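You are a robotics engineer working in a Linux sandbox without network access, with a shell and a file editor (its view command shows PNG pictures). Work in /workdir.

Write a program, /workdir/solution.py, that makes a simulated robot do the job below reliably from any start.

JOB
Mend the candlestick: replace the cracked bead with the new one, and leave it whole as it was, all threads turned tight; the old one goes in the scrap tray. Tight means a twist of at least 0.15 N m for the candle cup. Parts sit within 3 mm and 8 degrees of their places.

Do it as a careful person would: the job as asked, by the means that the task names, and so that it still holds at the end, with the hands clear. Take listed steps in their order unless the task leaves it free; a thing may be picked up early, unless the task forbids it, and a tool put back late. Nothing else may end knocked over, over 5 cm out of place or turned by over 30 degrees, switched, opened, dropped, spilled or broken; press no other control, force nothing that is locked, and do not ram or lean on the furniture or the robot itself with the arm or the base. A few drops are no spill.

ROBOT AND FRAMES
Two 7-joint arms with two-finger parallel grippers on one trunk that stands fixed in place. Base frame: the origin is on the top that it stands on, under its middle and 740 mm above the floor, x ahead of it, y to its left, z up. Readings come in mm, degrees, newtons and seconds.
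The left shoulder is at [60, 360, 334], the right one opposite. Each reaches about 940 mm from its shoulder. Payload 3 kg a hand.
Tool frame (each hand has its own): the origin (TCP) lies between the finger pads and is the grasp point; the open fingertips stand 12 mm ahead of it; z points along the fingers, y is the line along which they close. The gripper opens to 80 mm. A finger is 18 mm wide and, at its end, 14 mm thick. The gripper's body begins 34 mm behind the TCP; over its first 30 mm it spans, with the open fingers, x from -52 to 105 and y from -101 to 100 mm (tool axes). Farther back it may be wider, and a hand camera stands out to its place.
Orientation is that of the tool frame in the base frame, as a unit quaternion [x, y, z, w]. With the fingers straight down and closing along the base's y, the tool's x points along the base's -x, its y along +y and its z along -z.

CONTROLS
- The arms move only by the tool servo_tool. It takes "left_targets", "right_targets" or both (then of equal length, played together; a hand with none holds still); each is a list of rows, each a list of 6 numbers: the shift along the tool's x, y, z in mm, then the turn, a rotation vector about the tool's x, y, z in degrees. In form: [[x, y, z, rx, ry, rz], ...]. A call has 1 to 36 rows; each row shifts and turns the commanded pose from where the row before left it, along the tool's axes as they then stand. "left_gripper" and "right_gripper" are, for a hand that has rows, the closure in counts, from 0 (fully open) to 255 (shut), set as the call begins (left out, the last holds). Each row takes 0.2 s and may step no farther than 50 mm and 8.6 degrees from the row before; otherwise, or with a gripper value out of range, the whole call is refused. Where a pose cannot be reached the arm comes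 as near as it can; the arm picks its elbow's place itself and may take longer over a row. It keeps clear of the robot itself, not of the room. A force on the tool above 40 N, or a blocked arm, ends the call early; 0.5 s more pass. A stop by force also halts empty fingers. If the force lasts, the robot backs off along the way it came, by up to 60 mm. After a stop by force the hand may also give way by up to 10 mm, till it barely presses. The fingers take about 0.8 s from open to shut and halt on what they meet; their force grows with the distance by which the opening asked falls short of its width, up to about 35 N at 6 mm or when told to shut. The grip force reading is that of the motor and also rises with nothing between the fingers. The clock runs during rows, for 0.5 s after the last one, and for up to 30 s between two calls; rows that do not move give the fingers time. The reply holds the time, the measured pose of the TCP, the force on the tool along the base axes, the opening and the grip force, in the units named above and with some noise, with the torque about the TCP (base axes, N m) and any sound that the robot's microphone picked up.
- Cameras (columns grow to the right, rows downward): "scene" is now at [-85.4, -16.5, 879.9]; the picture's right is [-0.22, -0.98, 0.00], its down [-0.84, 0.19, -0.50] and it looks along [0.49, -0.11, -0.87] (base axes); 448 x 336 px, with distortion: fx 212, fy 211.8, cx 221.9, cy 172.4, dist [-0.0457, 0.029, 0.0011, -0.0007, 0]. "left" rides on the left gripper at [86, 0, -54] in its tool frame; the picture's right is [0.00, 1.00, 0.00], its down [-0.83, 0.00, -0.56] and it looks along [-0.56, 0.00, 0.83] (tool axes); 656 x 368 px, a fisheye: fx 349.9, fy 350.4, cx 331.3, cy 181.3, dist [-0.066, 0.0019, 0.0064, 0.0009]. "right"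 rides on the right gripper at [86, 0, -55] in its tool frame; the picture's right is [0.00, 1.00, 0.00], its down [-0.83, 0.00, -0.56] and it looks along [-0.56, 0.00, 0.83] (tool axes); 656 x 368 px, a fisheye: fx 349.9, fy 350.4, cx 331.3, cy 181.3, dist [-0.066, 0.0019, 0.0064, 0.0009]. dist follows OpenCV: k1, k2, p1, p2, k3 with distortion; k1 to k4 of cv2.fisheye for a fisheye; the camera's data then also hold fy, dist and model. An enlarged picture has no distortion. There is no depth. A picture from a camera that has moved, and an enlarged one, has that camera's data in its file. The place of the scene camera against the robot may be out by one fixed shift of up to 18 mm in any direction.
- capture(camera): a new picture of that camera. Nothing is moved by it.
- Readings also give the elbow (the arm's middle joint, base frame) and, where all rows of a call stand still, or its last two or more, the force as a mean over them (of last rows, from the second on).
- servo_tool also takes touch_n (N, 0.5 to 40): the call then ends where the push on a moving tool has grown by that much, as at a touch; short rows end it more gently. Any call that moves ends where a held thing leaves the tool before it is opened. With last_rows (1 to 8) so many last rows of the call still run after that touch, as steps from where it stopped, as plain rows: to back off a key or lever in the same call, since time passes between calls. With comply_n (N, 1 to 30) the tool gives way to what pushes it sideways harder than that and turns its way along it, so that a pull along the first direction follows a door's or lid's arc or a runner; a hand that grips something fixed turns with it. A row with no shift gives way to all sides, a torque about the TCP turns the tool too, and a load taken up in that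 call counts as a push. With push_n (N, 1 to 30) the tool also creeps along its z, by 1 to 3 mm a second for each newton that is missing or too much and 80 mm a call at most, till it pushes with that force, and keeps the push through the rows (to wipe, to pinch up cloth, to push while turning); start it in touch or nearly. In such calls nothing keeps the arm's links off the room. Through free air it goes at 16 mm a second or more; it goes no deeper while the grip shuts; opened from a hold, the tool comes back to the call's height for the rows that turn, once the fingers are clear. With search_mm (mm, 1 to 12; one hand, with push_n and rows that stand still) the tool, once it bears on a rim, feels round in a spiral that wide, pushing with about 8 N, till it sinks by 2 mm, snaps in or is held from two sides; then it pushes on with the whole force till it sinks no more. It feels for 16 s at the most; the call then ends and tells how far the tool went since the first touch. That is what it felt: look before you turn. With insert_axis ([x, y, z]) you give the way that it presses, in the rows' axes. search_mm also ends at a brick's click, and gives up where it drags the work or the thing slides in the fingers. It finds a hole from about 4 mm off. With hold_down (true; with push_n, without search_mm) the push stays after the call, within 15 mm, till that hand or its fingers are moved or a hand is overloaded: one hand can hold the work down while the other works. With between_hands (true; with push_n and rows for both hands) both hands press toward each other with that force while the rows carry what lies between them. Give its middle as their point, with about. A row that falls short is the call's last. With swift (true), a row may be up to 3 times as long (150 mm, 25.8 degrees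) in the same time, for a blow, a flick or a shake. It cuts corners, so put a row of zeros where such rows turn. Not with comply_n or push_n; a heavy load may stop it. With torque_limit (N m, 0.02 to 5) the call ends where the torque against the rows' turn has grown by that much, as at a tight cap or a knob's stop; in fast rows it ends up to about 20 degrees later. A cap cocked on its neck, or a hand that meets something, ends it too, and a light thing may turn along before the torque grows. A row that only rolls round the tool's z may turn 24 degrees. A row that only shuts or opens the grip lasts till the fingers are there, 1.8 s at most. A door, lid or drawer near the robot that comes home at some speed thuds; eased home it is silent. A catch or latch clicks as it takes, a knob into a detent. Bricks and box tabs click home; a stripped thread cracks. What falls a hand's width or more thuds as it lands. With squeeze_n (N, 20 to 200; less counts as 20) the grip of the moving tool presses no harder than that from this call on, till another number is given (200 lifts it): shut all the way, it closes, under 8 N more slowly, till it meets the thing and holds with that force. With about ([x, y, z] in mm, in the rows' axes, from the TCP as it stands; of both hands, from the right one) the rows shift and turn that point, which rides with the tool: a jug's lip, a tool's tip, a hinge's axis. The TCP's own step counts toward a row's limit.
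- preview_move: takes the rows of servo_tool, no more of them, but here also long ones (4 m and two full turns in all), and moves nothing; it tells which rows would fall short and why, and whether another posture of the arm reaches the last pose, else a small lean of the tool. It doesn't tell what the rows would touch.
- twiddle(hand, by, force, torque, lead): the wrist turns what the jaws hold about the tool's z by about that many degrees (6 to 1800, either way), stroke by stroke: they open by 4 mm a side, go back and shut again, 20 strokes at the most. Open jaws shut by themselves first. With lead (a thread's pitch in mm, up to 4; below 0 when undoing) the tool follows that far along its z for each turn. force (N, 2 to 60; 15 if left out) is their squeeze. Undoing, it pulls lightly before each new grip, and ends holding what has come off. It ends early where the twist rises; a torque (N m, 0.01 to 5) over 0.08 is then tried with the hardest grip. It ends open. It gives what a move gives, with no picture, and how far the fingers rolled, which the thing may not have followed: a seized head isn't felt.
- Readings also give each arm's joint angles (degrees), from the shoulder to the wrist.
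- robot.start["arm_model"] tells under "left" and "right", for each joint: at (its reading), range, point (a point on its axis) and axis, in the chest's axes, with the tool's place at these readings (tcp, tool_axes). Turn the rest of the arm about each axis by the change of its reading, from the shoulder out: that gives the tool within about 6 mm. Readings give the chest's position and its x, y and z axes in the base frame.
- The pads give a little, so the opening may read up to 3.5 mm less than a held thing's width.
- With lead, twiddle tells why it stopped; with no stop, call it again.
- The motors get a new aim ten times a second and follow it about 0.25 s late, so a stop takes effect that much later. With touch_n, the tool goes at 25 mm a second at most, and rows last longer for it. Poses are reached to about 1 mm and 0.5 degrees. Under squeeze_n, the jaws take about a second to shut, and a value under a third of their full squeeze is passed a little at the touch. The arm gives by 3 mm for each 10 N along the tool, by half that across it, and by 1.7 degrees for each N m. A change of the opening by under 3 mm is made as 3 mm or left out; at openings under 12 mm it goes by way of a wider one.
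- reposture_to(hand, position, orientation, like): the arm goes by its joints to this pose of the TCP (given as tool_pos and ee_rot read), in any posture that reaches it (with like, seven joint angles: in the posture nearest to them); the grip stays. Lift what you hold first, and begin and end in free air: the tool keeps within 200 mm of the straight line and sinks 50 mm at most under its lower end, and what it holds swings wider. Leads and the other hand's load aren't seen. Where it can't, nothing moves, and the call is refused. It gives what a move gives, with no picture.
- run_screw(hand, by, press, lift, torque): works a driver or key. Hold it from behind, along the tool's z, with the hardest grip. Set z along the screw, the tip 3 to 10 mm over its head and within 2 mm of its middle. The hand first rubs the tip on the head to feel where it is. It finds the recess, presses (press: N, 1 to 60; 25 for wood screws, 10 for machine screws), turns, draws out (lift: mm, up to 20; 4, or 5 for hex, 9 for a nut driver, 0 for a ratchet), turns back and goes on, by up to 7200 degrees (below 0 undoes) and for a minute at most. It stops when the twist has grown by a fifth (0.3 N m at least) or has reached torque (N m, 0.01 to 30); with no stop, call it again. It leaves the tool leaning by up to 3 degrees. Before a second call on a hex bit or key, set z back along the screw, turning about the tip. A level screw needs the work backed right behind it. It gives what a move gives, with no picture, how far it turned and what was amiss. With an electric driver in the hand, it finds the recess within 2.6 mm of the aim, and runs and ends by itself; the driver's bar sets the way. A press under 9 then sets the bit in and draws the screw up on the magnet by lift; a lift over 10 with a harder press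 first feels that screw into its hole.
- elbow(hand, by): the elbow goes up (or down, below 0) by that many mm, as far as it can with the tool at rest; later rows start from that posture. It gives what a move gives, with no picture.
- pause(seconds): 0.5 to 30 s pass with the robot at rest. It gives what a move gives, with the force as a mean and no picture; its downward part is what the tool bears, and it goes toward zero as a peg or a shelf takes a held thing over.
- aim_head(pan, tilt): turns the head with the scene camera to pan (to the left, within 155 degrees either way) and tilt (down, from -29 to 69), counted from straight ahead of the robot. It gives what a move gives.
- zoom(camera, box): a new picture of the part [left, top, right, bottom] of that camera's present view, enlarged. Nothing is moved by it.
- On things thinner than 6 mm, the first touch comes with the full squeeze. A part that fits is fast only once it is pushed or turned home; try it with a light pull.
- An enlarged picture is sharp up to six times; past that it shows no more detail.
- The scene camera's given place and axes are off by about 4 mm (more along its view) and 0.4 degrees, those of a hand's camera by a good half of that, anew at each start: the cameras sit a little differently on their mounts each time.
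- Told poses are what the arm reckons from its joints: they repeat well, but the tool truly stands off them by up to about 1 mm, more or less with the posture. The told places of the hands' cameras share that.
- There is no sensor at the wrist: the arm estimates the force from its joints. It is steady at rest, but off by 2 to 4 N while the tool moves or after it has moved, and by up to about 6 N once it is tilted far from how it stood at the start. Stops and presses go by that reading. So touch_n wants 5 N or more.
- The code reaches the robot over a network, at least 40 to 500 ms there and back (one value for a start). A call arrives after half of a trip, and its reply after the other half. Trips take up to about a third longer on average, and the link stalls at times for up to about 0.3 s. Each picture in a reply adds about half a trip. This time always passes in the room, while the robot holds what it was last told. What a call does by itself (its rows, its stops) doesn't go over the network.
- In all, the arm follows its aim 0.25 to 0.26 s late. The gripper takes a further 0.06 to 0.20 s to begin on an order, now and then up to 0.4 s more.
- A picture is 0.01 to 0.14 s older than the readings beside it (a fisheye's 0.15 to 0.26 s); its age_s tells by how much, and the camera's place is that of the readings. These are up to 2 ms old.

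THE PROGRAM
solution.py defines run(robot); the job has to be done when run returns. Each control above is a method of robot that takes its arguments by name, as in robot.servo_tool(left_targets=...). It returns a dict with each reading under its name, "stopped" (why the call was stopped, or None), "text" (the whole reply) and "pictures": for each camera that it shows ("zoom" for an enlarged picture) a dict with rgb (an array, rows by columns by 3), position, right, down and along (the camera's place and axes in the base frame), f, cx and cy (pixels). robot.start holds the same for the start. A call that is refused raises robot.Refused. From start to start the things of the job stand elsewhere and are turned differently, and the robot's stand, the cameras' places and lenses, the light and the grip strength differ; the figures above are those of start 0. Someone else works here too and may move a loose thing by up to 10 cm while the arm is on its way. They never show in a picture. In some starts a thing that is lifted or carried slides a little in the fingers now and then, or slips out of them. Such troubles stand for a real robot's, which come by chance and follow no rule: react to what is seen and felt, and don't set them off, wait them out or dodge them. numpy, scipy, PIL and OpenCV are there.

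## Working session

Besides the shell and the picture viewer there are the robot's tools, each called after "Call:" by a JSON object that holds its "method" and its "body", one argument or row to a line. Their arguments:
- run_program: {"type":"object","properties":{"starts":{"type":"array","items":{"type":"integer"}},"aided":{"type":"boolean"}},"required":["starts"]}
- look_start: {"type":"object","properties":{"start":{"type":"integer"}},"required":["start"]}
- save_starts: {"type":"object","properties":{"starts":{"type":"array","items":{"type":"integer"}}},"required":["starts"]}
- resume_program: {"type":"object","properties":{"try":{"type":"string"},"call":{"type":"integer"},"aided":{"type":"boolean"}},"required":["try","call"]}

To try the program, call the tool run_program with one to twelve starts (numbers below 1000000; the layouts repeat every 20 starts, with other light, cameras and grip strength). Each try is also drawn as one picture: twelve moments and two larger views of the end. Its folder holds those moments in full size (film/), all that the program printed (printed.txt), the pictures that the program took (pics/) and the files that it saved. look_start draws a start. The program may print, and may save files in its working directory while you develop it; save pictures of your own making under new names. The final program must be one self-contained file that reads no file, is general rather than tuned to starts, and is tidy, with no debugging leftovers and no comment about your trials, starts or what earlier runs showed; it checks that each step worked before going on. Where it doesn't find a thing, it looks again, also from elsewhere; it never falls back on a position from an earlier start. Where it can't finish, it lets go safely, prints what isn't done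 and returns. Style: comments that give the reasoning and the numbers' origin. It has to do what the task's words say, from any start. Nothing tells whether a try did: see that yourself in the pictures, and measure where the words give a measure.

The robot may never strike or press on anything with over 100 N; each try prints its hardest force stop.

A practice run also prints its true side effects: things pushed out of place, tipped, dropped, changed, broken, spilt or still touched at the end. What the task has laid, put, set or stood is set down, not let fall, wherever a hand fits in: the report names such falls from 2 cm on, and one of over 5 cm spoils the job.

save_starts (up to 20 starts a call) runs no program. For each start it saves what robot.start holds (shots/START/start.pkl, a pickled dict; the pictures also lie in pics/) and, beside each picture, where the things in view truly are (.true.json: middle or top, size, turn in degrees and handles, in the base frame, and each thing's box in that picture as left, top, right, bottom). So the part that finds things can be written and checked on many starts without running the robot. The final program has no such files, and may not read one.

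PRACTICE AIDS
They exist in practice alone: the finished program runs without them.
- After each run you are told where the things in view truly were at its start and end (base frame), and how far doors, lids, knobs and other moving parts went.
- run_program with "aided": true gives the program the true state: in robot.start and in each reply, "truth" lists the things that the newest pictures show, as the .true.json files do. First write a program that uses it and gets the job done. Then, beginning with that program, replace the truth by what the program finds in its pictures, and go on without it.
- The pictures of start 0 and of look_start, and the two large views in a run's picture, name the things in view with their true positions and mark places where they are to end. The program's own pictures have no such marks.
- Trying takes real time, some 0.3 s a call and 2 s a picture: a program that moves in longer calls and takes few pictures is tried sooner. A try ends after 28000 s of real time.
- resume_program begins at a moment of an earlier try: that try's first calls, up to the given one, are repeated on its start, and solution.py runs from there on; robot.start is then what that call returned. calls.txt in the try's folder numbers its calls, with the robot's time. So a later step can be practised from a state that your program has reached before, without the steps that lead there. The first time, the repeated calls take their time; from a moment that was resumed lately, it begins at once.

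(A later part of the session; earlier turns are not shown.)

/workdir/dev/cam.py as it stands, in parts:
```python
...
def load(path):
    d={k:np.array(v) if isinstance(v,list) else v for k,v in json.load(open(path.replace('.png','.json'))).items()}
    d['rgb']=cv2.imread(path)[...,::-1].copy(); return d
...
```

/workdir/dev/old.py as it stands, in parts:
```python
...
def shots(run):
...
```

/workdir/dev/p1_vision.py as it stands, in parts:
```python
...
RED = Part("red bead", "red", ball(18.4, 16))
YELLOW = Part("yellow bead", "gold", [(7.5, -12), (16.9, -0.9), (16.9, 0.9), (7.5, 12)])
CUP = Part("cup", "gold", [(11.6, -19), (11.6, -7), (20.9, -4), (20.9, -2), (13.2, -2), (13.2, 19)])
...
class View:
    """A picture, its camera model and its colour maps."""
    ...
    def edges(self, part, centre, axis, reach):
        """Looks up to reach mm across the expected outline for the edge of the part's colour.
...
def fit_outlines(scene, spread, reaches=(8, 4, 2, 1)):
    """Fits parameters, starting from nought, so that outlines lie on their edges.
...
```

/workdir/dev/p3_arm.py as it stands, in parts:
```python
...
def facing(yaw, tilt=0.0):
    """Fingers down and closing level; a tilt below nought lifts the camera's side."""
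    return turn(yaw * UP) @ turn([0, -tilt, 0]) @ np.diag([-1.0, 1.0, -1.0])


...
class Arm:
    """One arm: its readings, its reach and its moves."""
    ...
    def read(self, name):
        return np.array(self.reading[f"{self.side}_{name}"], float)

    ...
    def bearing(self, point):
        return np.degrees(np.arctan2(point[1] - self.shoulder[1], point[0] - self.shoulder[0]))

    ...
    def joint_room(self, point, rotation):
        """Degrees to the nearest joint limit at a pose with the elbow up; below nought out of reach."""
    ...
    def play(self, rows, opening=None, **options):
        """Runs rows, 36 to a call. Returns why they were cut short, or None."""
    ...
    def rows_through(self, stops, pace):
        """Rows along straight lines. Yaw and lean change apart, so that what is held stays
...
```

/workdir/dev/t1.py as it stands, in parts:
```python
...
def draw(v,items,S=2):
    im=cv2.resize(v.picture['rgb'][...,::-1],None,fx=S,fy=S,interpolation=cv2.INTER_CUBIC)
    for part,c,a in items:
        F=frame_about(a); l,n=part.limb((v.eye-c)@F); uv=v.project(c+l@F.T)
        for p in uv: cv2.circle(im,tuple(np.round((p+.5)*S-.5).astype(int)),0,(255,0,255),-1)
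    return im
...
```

View /tmp/a.png

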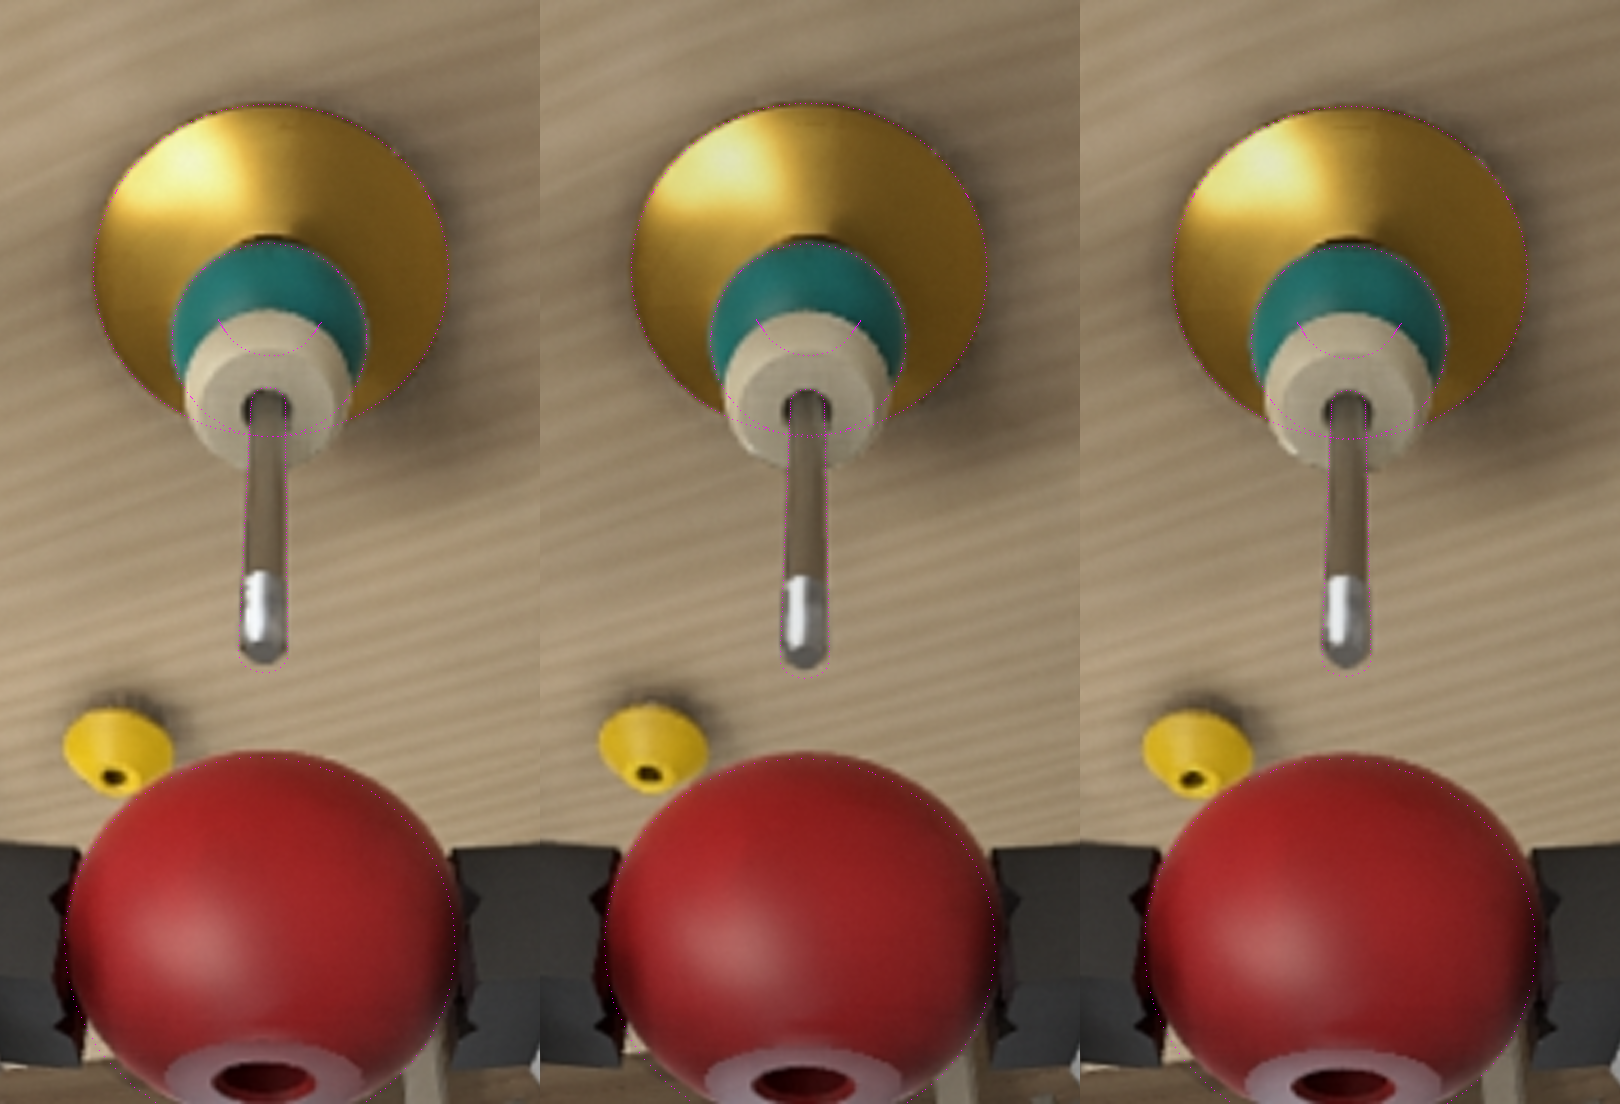

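```bash
cd /workdir && cat > dev/t6.py <<'E'
exec(open('/workdir/dev/old.py').read())
import pickle
Rc=np.array([[0,1,0],[-.8290,0,-.5592],[-.5592,0,.8290]]).T
D=[]
for run in ['010_start0','011_start0','011_start1','011_start2','011_start3']:
    S,m,w=shots(run)
    p0=load(f'/workdir/runs/{run}/pics/000_left.png'); st=pickle.load(open(f'/workdir/shots/{run.split("start")[1]}/start.pkl','rb'))
    A0=np.column_stack([p0[k] for k in('right','down','along')]); R0=Rotation.from_quat(st['left_ee_rot']).as_matrix()
    tic=((np.array(st['left_tool_pos'])-p0['position'])@A0,A0.T@R0)
    for n,p,T,L in S:
        for l in L:
            if ' held ' in l:
                part={'cup':CUP,'yellow':YELLOW,'red':RED}[l.split()[3]]
                v=View(load(p),w,m); pic=v.picture; A=np.column_stack([pic[k] for k in('right','down','along')])
                tcp=pic['position']+A@tic[0]; R=A@tic[1]
                key={CUP:'C',YELLOW:'Y'}.get(part) or ('K' if T['K'][2]>100 else 'N')
                D.append((run,n,p,v,part,tcp,R,(T[key]-tcp)@R,key))
if __name__=='__main__':
  for run,n,p,v,part,tcp,R,true,key in D:
    if key=='K': continue
    nom=np.array([0,0,{CUP:12,YELLOW:1,RED:6}[part]]); o=[]
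    for off in ([0,0,0],[5,0,0],[-5,0,0],[0,0,5],[0,0,-5]):
        c=tcp+R@(nom+off); ax=-R[:,2]
        x,sh=fit_outlines(lambda x:[(v,part,c+R@x,ax)],np.array([6,1,6.]),(8,4,2,1))
        o.append(f'{(nom+off+x).round(1)} {sh[0]:.2f}')
    print(run,n,key,true.round(1),*o,sep=' | ')
E
python3 dev/t6.py
```

```text
010_start0 | 90 | C | [ 0.2 -0.9 12.8] | [ 0.5 -0.1 12.5] 0.66 | [ 0.5 -0.1 12.5] 0.66 | [ 0.4 -0.1 12.6] 0.66 | [ 0.5 -0.1 12.6] 0.66 | [ 0.5 -0.1 12.5] 0.66
010_start0 | 103 | Y | [-0.4 -0.4  1.4] | [ 0.  -0.1  0.9] 0.85 | [ 0.  -0.1  0.9] 0.84 | [-0.1 -0.1  1. ] 0.84 | [-0.1 -0.1  1. ] 0.85 | [ 0.  -0.1  0.9] 0.84
011_start0 | 89 | C | [-0.1 -0.5 12.1] | [ 0.4 -0.1 11.4] 0.62 | [ 0.4 -0.1 11.4] 0.63 | [ 0.4 -0.1 11.4] 0.63 | [ 0.4 -0.1 11.4] 0.63 | [ 0.4 -0.1 11.4] 0.62
011_start0 | 104 | Y | [ 0.2 -0.4  1.2] | [ 0.7 -0.   0.8] 0.91 | [ 0.7 -0.   0.8] 0.91 | [ 0.6 -0.   0.9] 0.92 | [ 0.6 -0.   0.8] 0.94 | [ 0.6 -0.   0.8] 0.90
011_start0 | 137 | N | [-0.1 -0.3  5.6] | [ 0.1 -0.   5.7] 0.67 | [ 0.7 -0.   5. ] 0.61 | [-0.  -0.   5.8] 0.66 | [-0.  -0.   5.8] 0.65 | [ 0.7 -0.   5. ] 0.62
011_start0 | 139 | N | [ 0.1 -0.4  5.8] | [-0.2  0.   6. ] 0.67 | [-0.1  0.   6. ] 0.68 | [-0.3 -0.   6.1] 0.64 | [-0.3 -0.   6.1] 0.66 | [-0.1  0.   6. ] 0.68
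011_start0 | 154 | Y | [-0.   0.   0.8] | [ 0.2 -0.2  1.1] 0.68 | [ 0.3 -0.2  1.1] 0.67 | [ 0.1 -0.1  1.2] 0.68 | [ 0.1 -0.1  1.2] 0.68 | [ 0.3 -0.2  1. ] 0.69
011_start0 | 156 | Y | [0.5 0.1 1.2] | [ 0.2 -0.1  1.1] 0.68 | [ 0.4 -0.1  1. ] 0.67 | [-0.  -0.1  1.3] 0.68 | [ 0.  -0.1  1.3] 0.68 | [ 0.2 -0.1  1.1] 0.68
011_start0 | 172 | C | [-0.5 -0.6 12.4] | [-0.1 -0.  11.5] 0.60 | [-0.  -0.  11.5] 0.60 | [-0.1 -0.  11.5] 0.61 | [-0.1 -0.  11.5] 0.60 | [-0.  -0.  11.5] 0.60
011_start0 | 174 | C | [ 0.  -0.9 11.4] | [ 0.1 -0.1 11.4] 0.54 | [ 0.1 -0.1 11.4] 0.54 | [ 0.1 -0.  11.5] 0.54 | [ 0.1 -0.  11.5] 0.53 | [ 0.1 -0.  11.4] 0.53
011_start1 | 87 | C | [ 0. -0. 12.] | [-0.2 -0.1 11.6] 0.60 | [-0.2 -0.1 11.6] 0.60 | [-0.3 -0.1 11.6] 0.59 | [-0.2 -0.1 11.6] 0.60 | [-0.2 -0.1 11.6] 0.59
011_start1 | 100 | Y | [ 0.2 -0.2 -0.2] | [ 0.4 -0.1  0.2] 0.74 | [ 0.5 -0.1  0.2] 0.75 | [ 0.3 -0.1  0.3] 0.75 | [ 0.4 -0.1  0.3] 0.75 | [ 0.5 -0.1  0.2] 0.75
011_start1 | 131 | N | [-0.1 -0.3  5.2] | [ 0.2 -0.1  4.8] 0.75 | [ 0.2 -0.1  4.8] 0.76 | [ 0.1 -0.1  4.9] 0.76 | [ 0.1 -0.1  4.9] 0.76 | [ 0.2 -0.1  4.8] 0.73
011_start1 | 133 | N | [-0.5 -0.7  4.5] | [ 0.3 -0.1  4.7] 0.76 | [ 0.3 -0.1  4.7] 0.77 | [ 0.3 -0.1  4.7] 0.75 | [ 0.3 -0.1  4.7] 0.76 | [ 0.3 -0.1  4.6] 0.76
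011_start1 | 151 | Y | [-0.7 -0.   0.2] | [-0.5 -0.1  0.5] 0.90 | [-0.4 -0.1  0.4] 0.90 | [-0.6 -0.1  0.6] 0.90 | [-0.5 -0.1  0.5] 0.90 | [-0.4 -0.1  0.4] 0.91
011_start1 | 153 | Y | [ 0.1 -0.   0.4] | [-0.6 -0.1  0.5] 0.89 | [-0.5 -0.1  0.5] 0.85 | [-0.7 -0.1  0.6] 0.86 | [-0.6 -0.1  0.5] 0.87 | [-0.6 -0.1  0.5] 0.86
011_start2 | 89 | C | [ 0.7 -0.3 12.3] | [-0.1 -0.7 11.7] 0.60 | [-0.2 -0.7 11.7] 0.62 | [-0.2 -0.7 11.7] 0.56 | [-0.2 -0.7 11.7] 0.59 | [-0.2 -0.7 11.7] 0.58
011_start2 | 104 | Y | [ 1.2 -0.5  1. ] | [ 0.9 -0.8  0. ] 0.84 | [ 1.  -0.8 -0.1] 0.84 | [ 0.9 -0.8 -0. ] 0.84 | [ 0.8 -0.8  0. ] 0.85 | [ 0.9 -0.8 -0. ] 0.84
011_start2 | 133 | N | [ 0.  -1.1  5.9] | [ 0.5 -0.7  5.3] 0.66 | [ 0.5 -0.7  5.3] 0.66 | [ 0.4 -0.7  5.5] 0.67 | [ 0.4 -0.7  5.5] 0.68 | [ 0.5 -0.7  5.3] 0.69
011_start2 | 135 | N | [ 0.8 -1.2  6. ] | [ 0.6 -0.7  5.2] 0.67 | [ 0.7 -0.7  5.1] 0.66 | [ 0.6 -0.7  5.2] 0.68 | [ 0.6 -0.7  5.2] 0.68 | [ 0.7 -0.7  5.1] 0.67
011_start2 | 149 | Y | [ 0.4 -1.6  0.6] | [-10.1  -0.8   8.8] 0.52 | [-7.7 -1.   6.7] 0.46 | [-10.3  -0.8   8.9] 0.53 | [-10.4  -0.8   9. ] 0.51 | [-7.8 -1.   6.8] 0.45
011_start2 | 151 | Y | [ 0.2 -1.4  0.9] | [-8.  -0.9  7.1] 0.50 | [-8.  -0.9  7.1] 0.51 | [-9.1 -0.9  8. ] 0.53 | [-8.9 -0.9  7.8] 0.53 | [-7.9 -0.9  6.9] 0.47
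011_start2 | 167 | C | [-0.2  0.1 12.4] | [-0.5 -0.7 11.7] 0.63 | [-0.5 -0.7 11.6] 0.64 | [-0.6 -0.7 11.7] 0.64 | [-0.5 -0.7 11.7] 0.64 | [-0.5 -0.7 11.7] 0.63
011_start2 | 169 | C | [-0.4  0.6 12.8] | [-0.6 -0.7 11.7] 0.66 | [-0.6 -0.7 11.7] 0.66 | [-0.6 -0.7 11.7] 0.66 | [-0.6 -0.7 11.7] 0.66 | [-0.6 -0.7 11.7] 0.65
011_start3 | 88 | C | [-0.6 -0.4 11.7] | [-0.1 -0.5 11.2] 0.61 | [-0.1 -0.5 11.1] 0.62 | [-0.2 -0.5 11.2] 0.61 | [-0.2 -0.5 11.2] 0.61 | [-0.1 -0.5 11.1] 0.60
011_start3 | 103 | Y | [-0.5  0.4  1.1] | [ 0.1 -0.6  0.9] 0.78 | [ 0.1 -0.6  0.9] 0.78 | [ 0.  -0.6  1. ] 0.77 | [ 0.1 -0.6  0.9] 0.75 | [ 0.1 -0.6  0.9] 0.76
011_start3 | 135 | N | [0.1 0.5 5.8] | [ 0.6 -0.6  5.4] 0.78 | [ 0.5 -0.6  5.4] 0.78 | [ 0.5 -0.6  5.4] 0.78 | [ 0.5 -0.6  5.4] 0.78 | [ 0.6 -0.6  5.4] 0.78
011_start3 | 137 | N | [1.1 0.3 5.7] | [ 0.5 -0.6  5.4] 0.78 | [ 0.5 -0.6  5.4] 0.78 | [ 0.5 -0.6  5.5] 0.77 | [ 0.5 -0.6  5.5] 0.78 | [ 0.5 -0.6  5.4] 0.78
011_start3 | 141 | N | [0.3 0.4 5.5] | [ 0.5 -0.7  5.2] 0.77 | [ 0.6 -0.6  5.2] 0.77 | [ 0.5 -0.6  5.3] 0.78 | [ 0.5 -0.6  5.2] 0.78 | [ 0.6 -0.6  5.2] 0.78
011_start3 | 143 | N | [0.7 0.1 5.1] | [ 0.6 -0.6  5.1] 0.77 | [ 0.6 -0.6  5.2] 0.77 | [ 0.5 -0.6  5.2] 0.76 | [ 0.5 -0.6  5.2] 0.77 | [ 0.6 -0.6  5.1] 0.77
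011_start3 | 146 | N | [ 0.8 -0.5  5.5] | [ 0.6 -0.6  5. ] 0.77 | [ 0.7 -0.6  5. ] 0.78 | [ 0.6 -0.6  5. ] 0.78 | [ 0.6 -0.6  5.1] 0.77 | [ 0.6 -0.7  5.1] 0.76
011_start3 | 148 | N | [ 0.8 -0.4  5.5] | [ 0.6 -0.6  5.1] 0.76 | [ 0.6 -0.6  5.1] 0.76 | [ 0.6 -0.6  5.1] 0.75 | [ 0.5 -0.6  5.2] 0.77 | [ 0.6 -0.6  5.1] 0.76
011_start3 | 166 | Y | [0.9 0.4 0.6] | [-0.4 -0.7  0.9] 0.86 | [-0.4 -0.7  0.9] 0.87 | [-0.5 -0.7  1. ] 0.86 | [-0.5 -0.7  1. ] 0.86 | [-0.4 -0.7  0.9] 0.87
011_start3 | 168 | Y | [-0.1  0.2  0.6] | [-0.1 -0.7  0.7] 0.90 | [-0.1 -0.7  0.6] 0.90 | [-0.1 -0.7  0.7] 0.90 | [-0.1 -0.7  0.6] 0.90 | [-0.1 -0.7  0.6] 0.90
```

```bash
cd /workdir && cat > /tmp/x.py <<'E'
__name__='x'
exec(open('/workdir/dev/t6.py').read())
ims=[]
for run,n,p,v,part,tcp,R,true,key in D:
    if key=='Y' and (run,n) in [('011_start2',149),('011_start0',154),('011_start1',151)]:
        c=tcp+R@[0.4,-0.7 if run[-1]=='2' else 0,.7]
        im=draw(v,[(part,c,-R[:,2])],3); l,uv,nn,sh=v.edges(part,c,-R[:,2],5)
        for q in uv: cv2.circle(im,tuple(np.round((q+.5)*3-.5).astype(int)),1,(0,255,0),-1)
        g=cv2.resize(np.clip(v.golden*200+80,0,255).astype(np.uint8),None,fx=3,fy=3)
        ims.append(np.vstack([im[3*255:,3*240:3*420],cv2.applyColorMap(g,cv2.COLORMAP_JET)[3*255:,3*240:3*420]]))
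cv2.imwrite('/tmp/a.png',np.hstack(ims))
E
python3 /tmp/x.py
```

```text
(no output)
```

View /tmp/a.png

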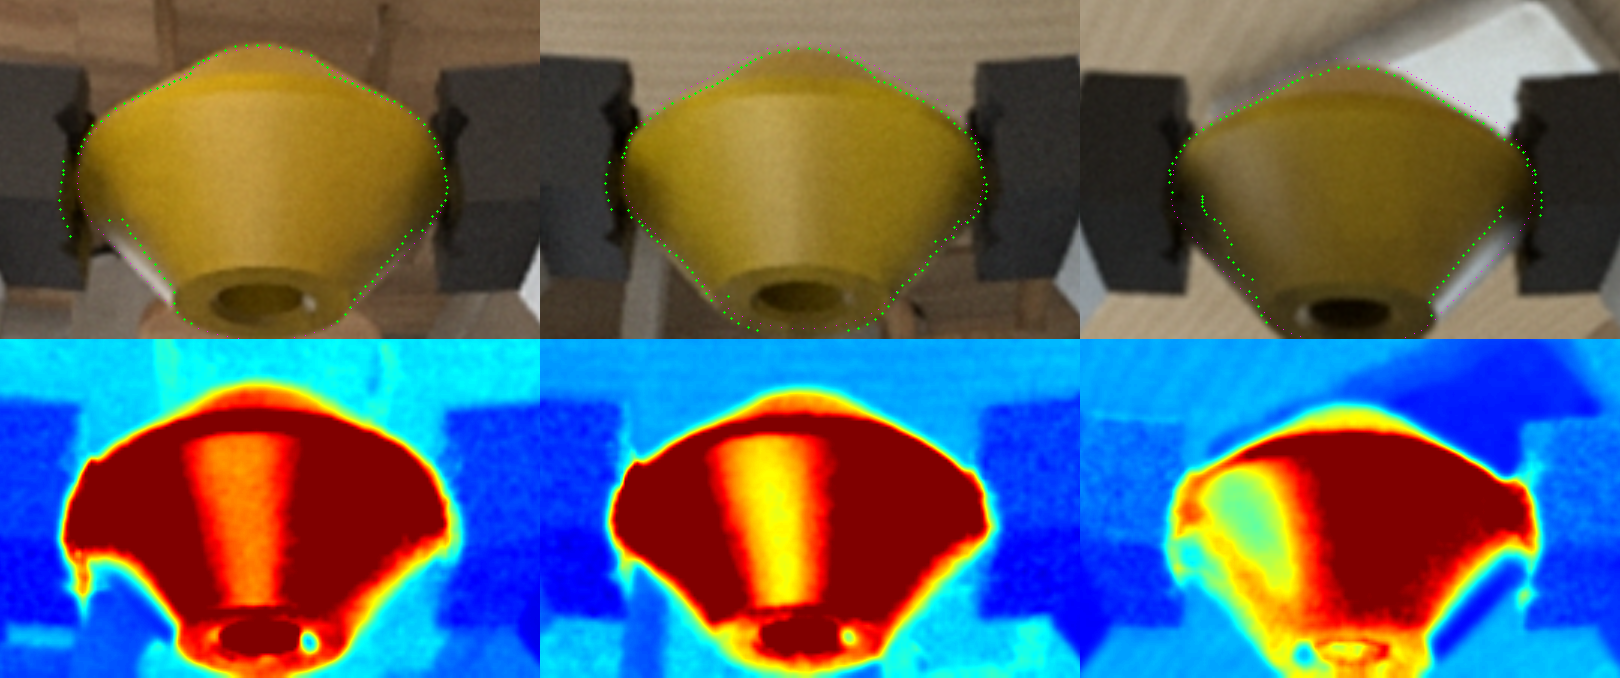

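```bash
cd /workdir && cat > /tmp/x.py <<'E'
__name__='x'
exec(open('/workdir/dev/t6.py').read())
def best(v,part,c,R,ax):
    o=[]
    for reaches in ((1.5,1),(4,2,1),(8,4,2,1)):
        x,sh=fit_outlines(lambda x:[(v,part,c+R@x,ax)],np.array([6,1,6.]),reaches); o.append((x,sh[0]))
    return o
for run,n,p,v,part,tcp,R,true,key in D:
    if key=='K' or run not in('011_start2','011_start0'): continue
    nom=np.array([0,0,{CUP:12,YELLOW:1,RED:6}[part]])
    print(run,n,key)
    for off in ([0,0,0],[4,0,0],[-4,0,0],[0,0,-4]):
        c=tcp+R@(nom+off)
        print('    ',off,*[f'{(nom+off+x).round(1)} {s:.2f}' for x,s in best(v,part,c,R,-R[:,2])],sep=' | ')
E
python3 /tmp/x.py | grep -A4 "start2 149\|start2 151\|start0 154\|start0 137\|start0 174"
```

```text
011_start0 137 N
     | [0, 0, 0] | [-0.  -0.   5.8] 0.69 | [-0.  -0.   5.8] 0.70 | [ 0.1 -0.   5.7] 0.67
     | [4, 0, 0] | [ 0.6 -0.1  5.3] 0.63 | [ 0.7 -0.1  4.9] 0.62 | [ 0.4 -0.   5.3] 0.62
     | [-4, 0, 0] | [-0.2  0.   6. ] 0.70 | [-0.1 -0.   5.9] 0.66 | [-0.  -0.   5.8] 0.67
     | [0, 0, -4] | [ 0.6 -0.   5. ] 0.62 | [ 0.5 -0.1  5.2] 0.60 | [ 0.5 -0.   5.2] 0.62
--
011_start0 154 Y
     | [0, 0, 0] | [ 0.2 -0.2  1.1] 0.69 | [ 0.3 -0.1  1. ] 0.66 | [ 0.2 -0.2  1.1] 0.68
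     | [4, 0, 0] | [ 0.5 -0.1  1. ] 0.72 | [ 0.3 -0.2  1.1] 0.67 | [ 0.3 -0.2  1. ] 0.68
     | [-4, 0, 0] | [-0.1 -0.2  1.4] 0.66 | [ 0.1 -0.2  1.2] 0.67 | [ 0.1 -0.2  1.2] 0.68
     | [0, 0, -4] | [ 2.5 -0.5 -1.4] 0.40 | [ 0.2 -0.2  1. ] 0.67 | [ 0.3 -0.1  1. ] 0.65
--
011_start0 174 C
     | [0, 0, 0] | [ 0.1 -0.1 11.4] 0.54 | [ 0.1 -0.1 11.4] 0.54 | [ 0.1 -0.1 11.4] 0.54
     | [4, 0, 0] | [-0.  -0.1 11.5] 0.53 | [ 0.1 -0.  11.4] 0.54 | [ 0.1 -0.1 11.4] 0.53
     | [-4, 0, 0] | [-0.  -0.1 11.5] 0.52 | [ 0.1 -0.  11.5] 0.53 | [ 0.1 -0.  11.4] 0.53
     | [0, 0, -4] | [ 0.  -0.  11.5] 0.53 | [ 0.1 -0.  11.4] 0.53 | [ 0.1 -0.1 11.4] 0.52
--
011_start2 149 Y
     | [0, 0, 0] | [ 1.7 -0.8 -1.5] 0.58 | [-10.2  -0.8   8.9] 0.50 | [-10.1  -0.8   8.8] 0.52
     | [4, 0, 0] | [ 0.2 -0.4  4.6] 0.26 | [-7.2 -1.   6.3] 0.47 | [-7.1 -1.1  6.2] 0.46
     | [-4, 0, 0] | [ 0.4 -0.7 -0.4] 0.52 | [-10.4  -0.8   9. ] 0.50 | [-10.2  -0.8   8.9] 0.51
     | [0, 0, -4] | [ 1.5 -0.6 -1.5] 0.53 | [-6.7 -1.1  5.9] 0.46 | [-10.2  -0.8   8.8] 0.50
011_start2 151 Y
     | [0, 0, 0] | [ 0.7 -0.7 -0.5] 0.59 | [-7.2 -1.   6.3] 0.47 | [-8.  -0.9  7.1] 0.50
     | [4, 0, 0] | [-0.4 -0.5  4.8] 0.24 | [-6.7 -1.   6. ] 0.48 | [-8.3 -0.9  7.3] 0.53
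     | [-4, 0, 0] | [-0.5 -0.6  0.4] 0.55 | [-8.5 -0.8  7.4] 0.50 | [-8.8 -0.9  7.7] 0.54
     | [0, 0, -4] | [ 0.9 -0.5 -0.9] 0.51 | [-4.4 -0.9  3.9] 0.51 | [-7.9 -0.9  6.9] 0.46
```

```bash
cd /workdir && cat > dev/e8.py <<'E'


def run(robot):
    arm = Arm(robot, "left")
    right = Arm(robot, "right")
    right.play(right.rows_through([(right.shoulder * [1, 1, 0] + [240, -380, 430], facing(-60))], 48))
    print(right.reading["right_elbow"], right.reading["right_joint angles"])
    def pv(p, heading, tilt=0):
        p = np.array(p, float); R = facing(arm.bearing(p) + heading, tilt)
        rows = arm.rows_through([(np.append(p[:2], 195), R), (p, R)], 48)
        r = robot.preview_move(left_targets=np.array(rows[:36]).tolist())
        print(p, heading, tilt, len(rows), round(arm.joint_room(p, R)), {k: v for k, v in r.items() if k not in robot.start or k in ("text", "time_s", "stopped")})
    for h in (0, 60, 90, -45, -90):
        pv([130, -140, 31], h)
    for h in (0, 45, 90, -45, -90):
        pv([68, -124, 31], h)
    pv([300, -100, 20], 0); pv([200, 200, 20], 0); pv([200, 200, 20], 0, -45); pv([450, -480, 20], 0); pv([450, -480, 20], -180, -45)
    pv([80, 0, 20], 0); pv([80, 0, 20], 0, -45); pv([100, 80, 20], 45, -45); pv([100, 80, 20], -45, -45); pv([220, -360, 20], 0); pv([220, -360, 20], 60)
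    try:
        print(robot.preview_move(left_targets=[[300, -300, 100, 0, 0, 170], [0, 0, 180, 0, 0, 0]])["text"])
    except robot.Refused as e:
        print("refused", e)
    try:
        print(robot.servo_tool(left_targets=[[0, 0, 0, 0, 0, 20]], about=[0, 0.7, 0])["text"][:200])
    except robot.Refused as e:
        print("refused", e)
    try:
        print(robot.servo_tool(left_targets=[[0.1, 0.1, 0.1, 0, 0, 20]])["text"][:200])
    except robot.Refused as e:
        print("refused", e)
E
cat dev/p1_vision.py dev/p2_find.py dev/p3_arm.py dev/e8.py > solution.py
```

```text
(no output)
```

Call:
{"method": "run_program", "body": {
  "starts": [1],
  "aided": true
}}

```text
start 1: the program ran to its end; ended at 7 s after 25 calls; force stops 0; side effects: none; picture: runs/012_start1/film.png
truly, at the start (base frame, mm): candlestick foot middle [257.0, -63.0, 70.0], turned 81.0 degrees; large teal bead middle [257.0, -63.0, 41.0], turned 81.0 degrees; new bead middle [301.0, -309.0, 20.0], turned 109.0 degrees; candle cup middle [257.0, -63.0, 149.0], turned 81.0 degrees; cracked bead middle [257.0, -63.0, 90.0], turned 81.0 degrees; scrap top [290.0, 125.0, 4.0], turned 65.0 degrees; spares tray middle [301.0, -309.0, 11.0], turned 109.0 degrees; scrap tray middle [290.0, 125.0, 11.0], turned 65.0 degrees
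truly, at the end (base frame, mm): candlestick foot middle [257.0, -63.0, 70.0], turned 81.0 degrees; large teal bead middle [257.0, -63.0, 41.0], turned 81.0 degrees; new bead middle [301.0, -309.0, 20.0], turned 109.0 degrees; candle cup middle [257.0, -63.0, 149.0], turned 81.0 degrees; cracked bead middle [257.0, -63.0, 90.0], turned 81.0 degrees; scrap top [290.0, 125.0, 4.0], turned 65.0 degrees; scrap tray middle [290.0, 125.0, 11.0], turned 65.0 degrees
ort': "row 12, 13, 14, 15, 16 (row 12: the arm would meet the robot's body; short by 10.0 mm and 2.0 degrees; no clear posture reaches the last pose from here)"}
[80.  0. 20.] 0 -45 17 45 {'stopped': None, 'text': 'left hand would fall short: row 13, 14, 15, 16, 17 (row 13: the arm would meet the other arm; short by 4.0 mm and 1.0 degrees; no clear posture reaches the last pose from here)', 'left hand would fall short': 'row 13, 14, 15, 16, 17 (row 13: the arm would meet the other arm; short by 4.0 mm and 1.0 degrees; no clear posture reaches the last pose from here)'}
[100.  80.  20.] 45 -45 15 26 {'stopped': None, 'text': 'every row is in reach', 'every row is in reach': ''}
[100.  80.  20.] -45 -45 21 26 {'stopped': None, 'text': "left hand would fall short: row 19, 20, 21 (row 19: the arm would meet the robot's body; short by 30.0 mm and 0.0 degrees; no clear posture reaches the last pose from here; it does with the tool turned by [-26.0, 1.0, -15.0] degrees about the base axes)", 'left hand would fall short': "row 19, 20, 21 (row 19: the arm would meet the robot's body; short by 30.0 mm and 0.0 degrees; no clear posture reaches the last pose from here; it does with the tool turned by [-26.0, 1.0, -15.0] degrees about the base axes)"}
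[ 220. -360.   20.] 0 0 18 40 {'stopped': None, 'text': 'left hand would fall short: row 14, 16, 17, 18 (row 14: the arm would meet the other arm; short by 46.0 mm and 6.0 degrees; no clear posture reaches the last pose from here)', 'left hand would fall short': 'row 14, 16, 17, 18 (row 14: the arm would meet the other arm; short by 46.0 mm and 6.0 degrees; no clear posture reaches the last pose from here)'}
[ 220. -360.   20.] 60 0 18 40 {'stopped': None, 'text': 'left hand would fall short: row 14, 17, 18 (row 14: the arm would meet the other arm; short by 46.0 mm and 1.0 degrees; no clear posture reaches the last pose from here)', 'left hand would fall short': 'row 14, 17, 18 (row 14: the arm would meet the other arm; short by 46.0 mm and 1.0 degrees; no clear posture reaches the last pose from here)'}
every row is in reach
time_s: 6.2
left_tool_pos: [593.6, 158.6, 296.4]
left_ee_rot: [0.176, 0.984, 0.0, 0.0]
left_wrist_force: [-0.7, 0.4, -2.1]
left_torque: [-0.11, -0.11, -0.05]
left_gripper_width: 80.0
left_grip_force: 
time_s: 7.0
left_tool_pos: [593.7, 158.8, 296.3]
left_ee_rot: [0.345, 0.939, 0.0, 0.0]
left_wrist_force: [0.2, 0.2, -1.7]
left_torque: [-0.08, -0.01, -0.19]
left_gripper_width: 80.0
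left_grip_force: 0
```

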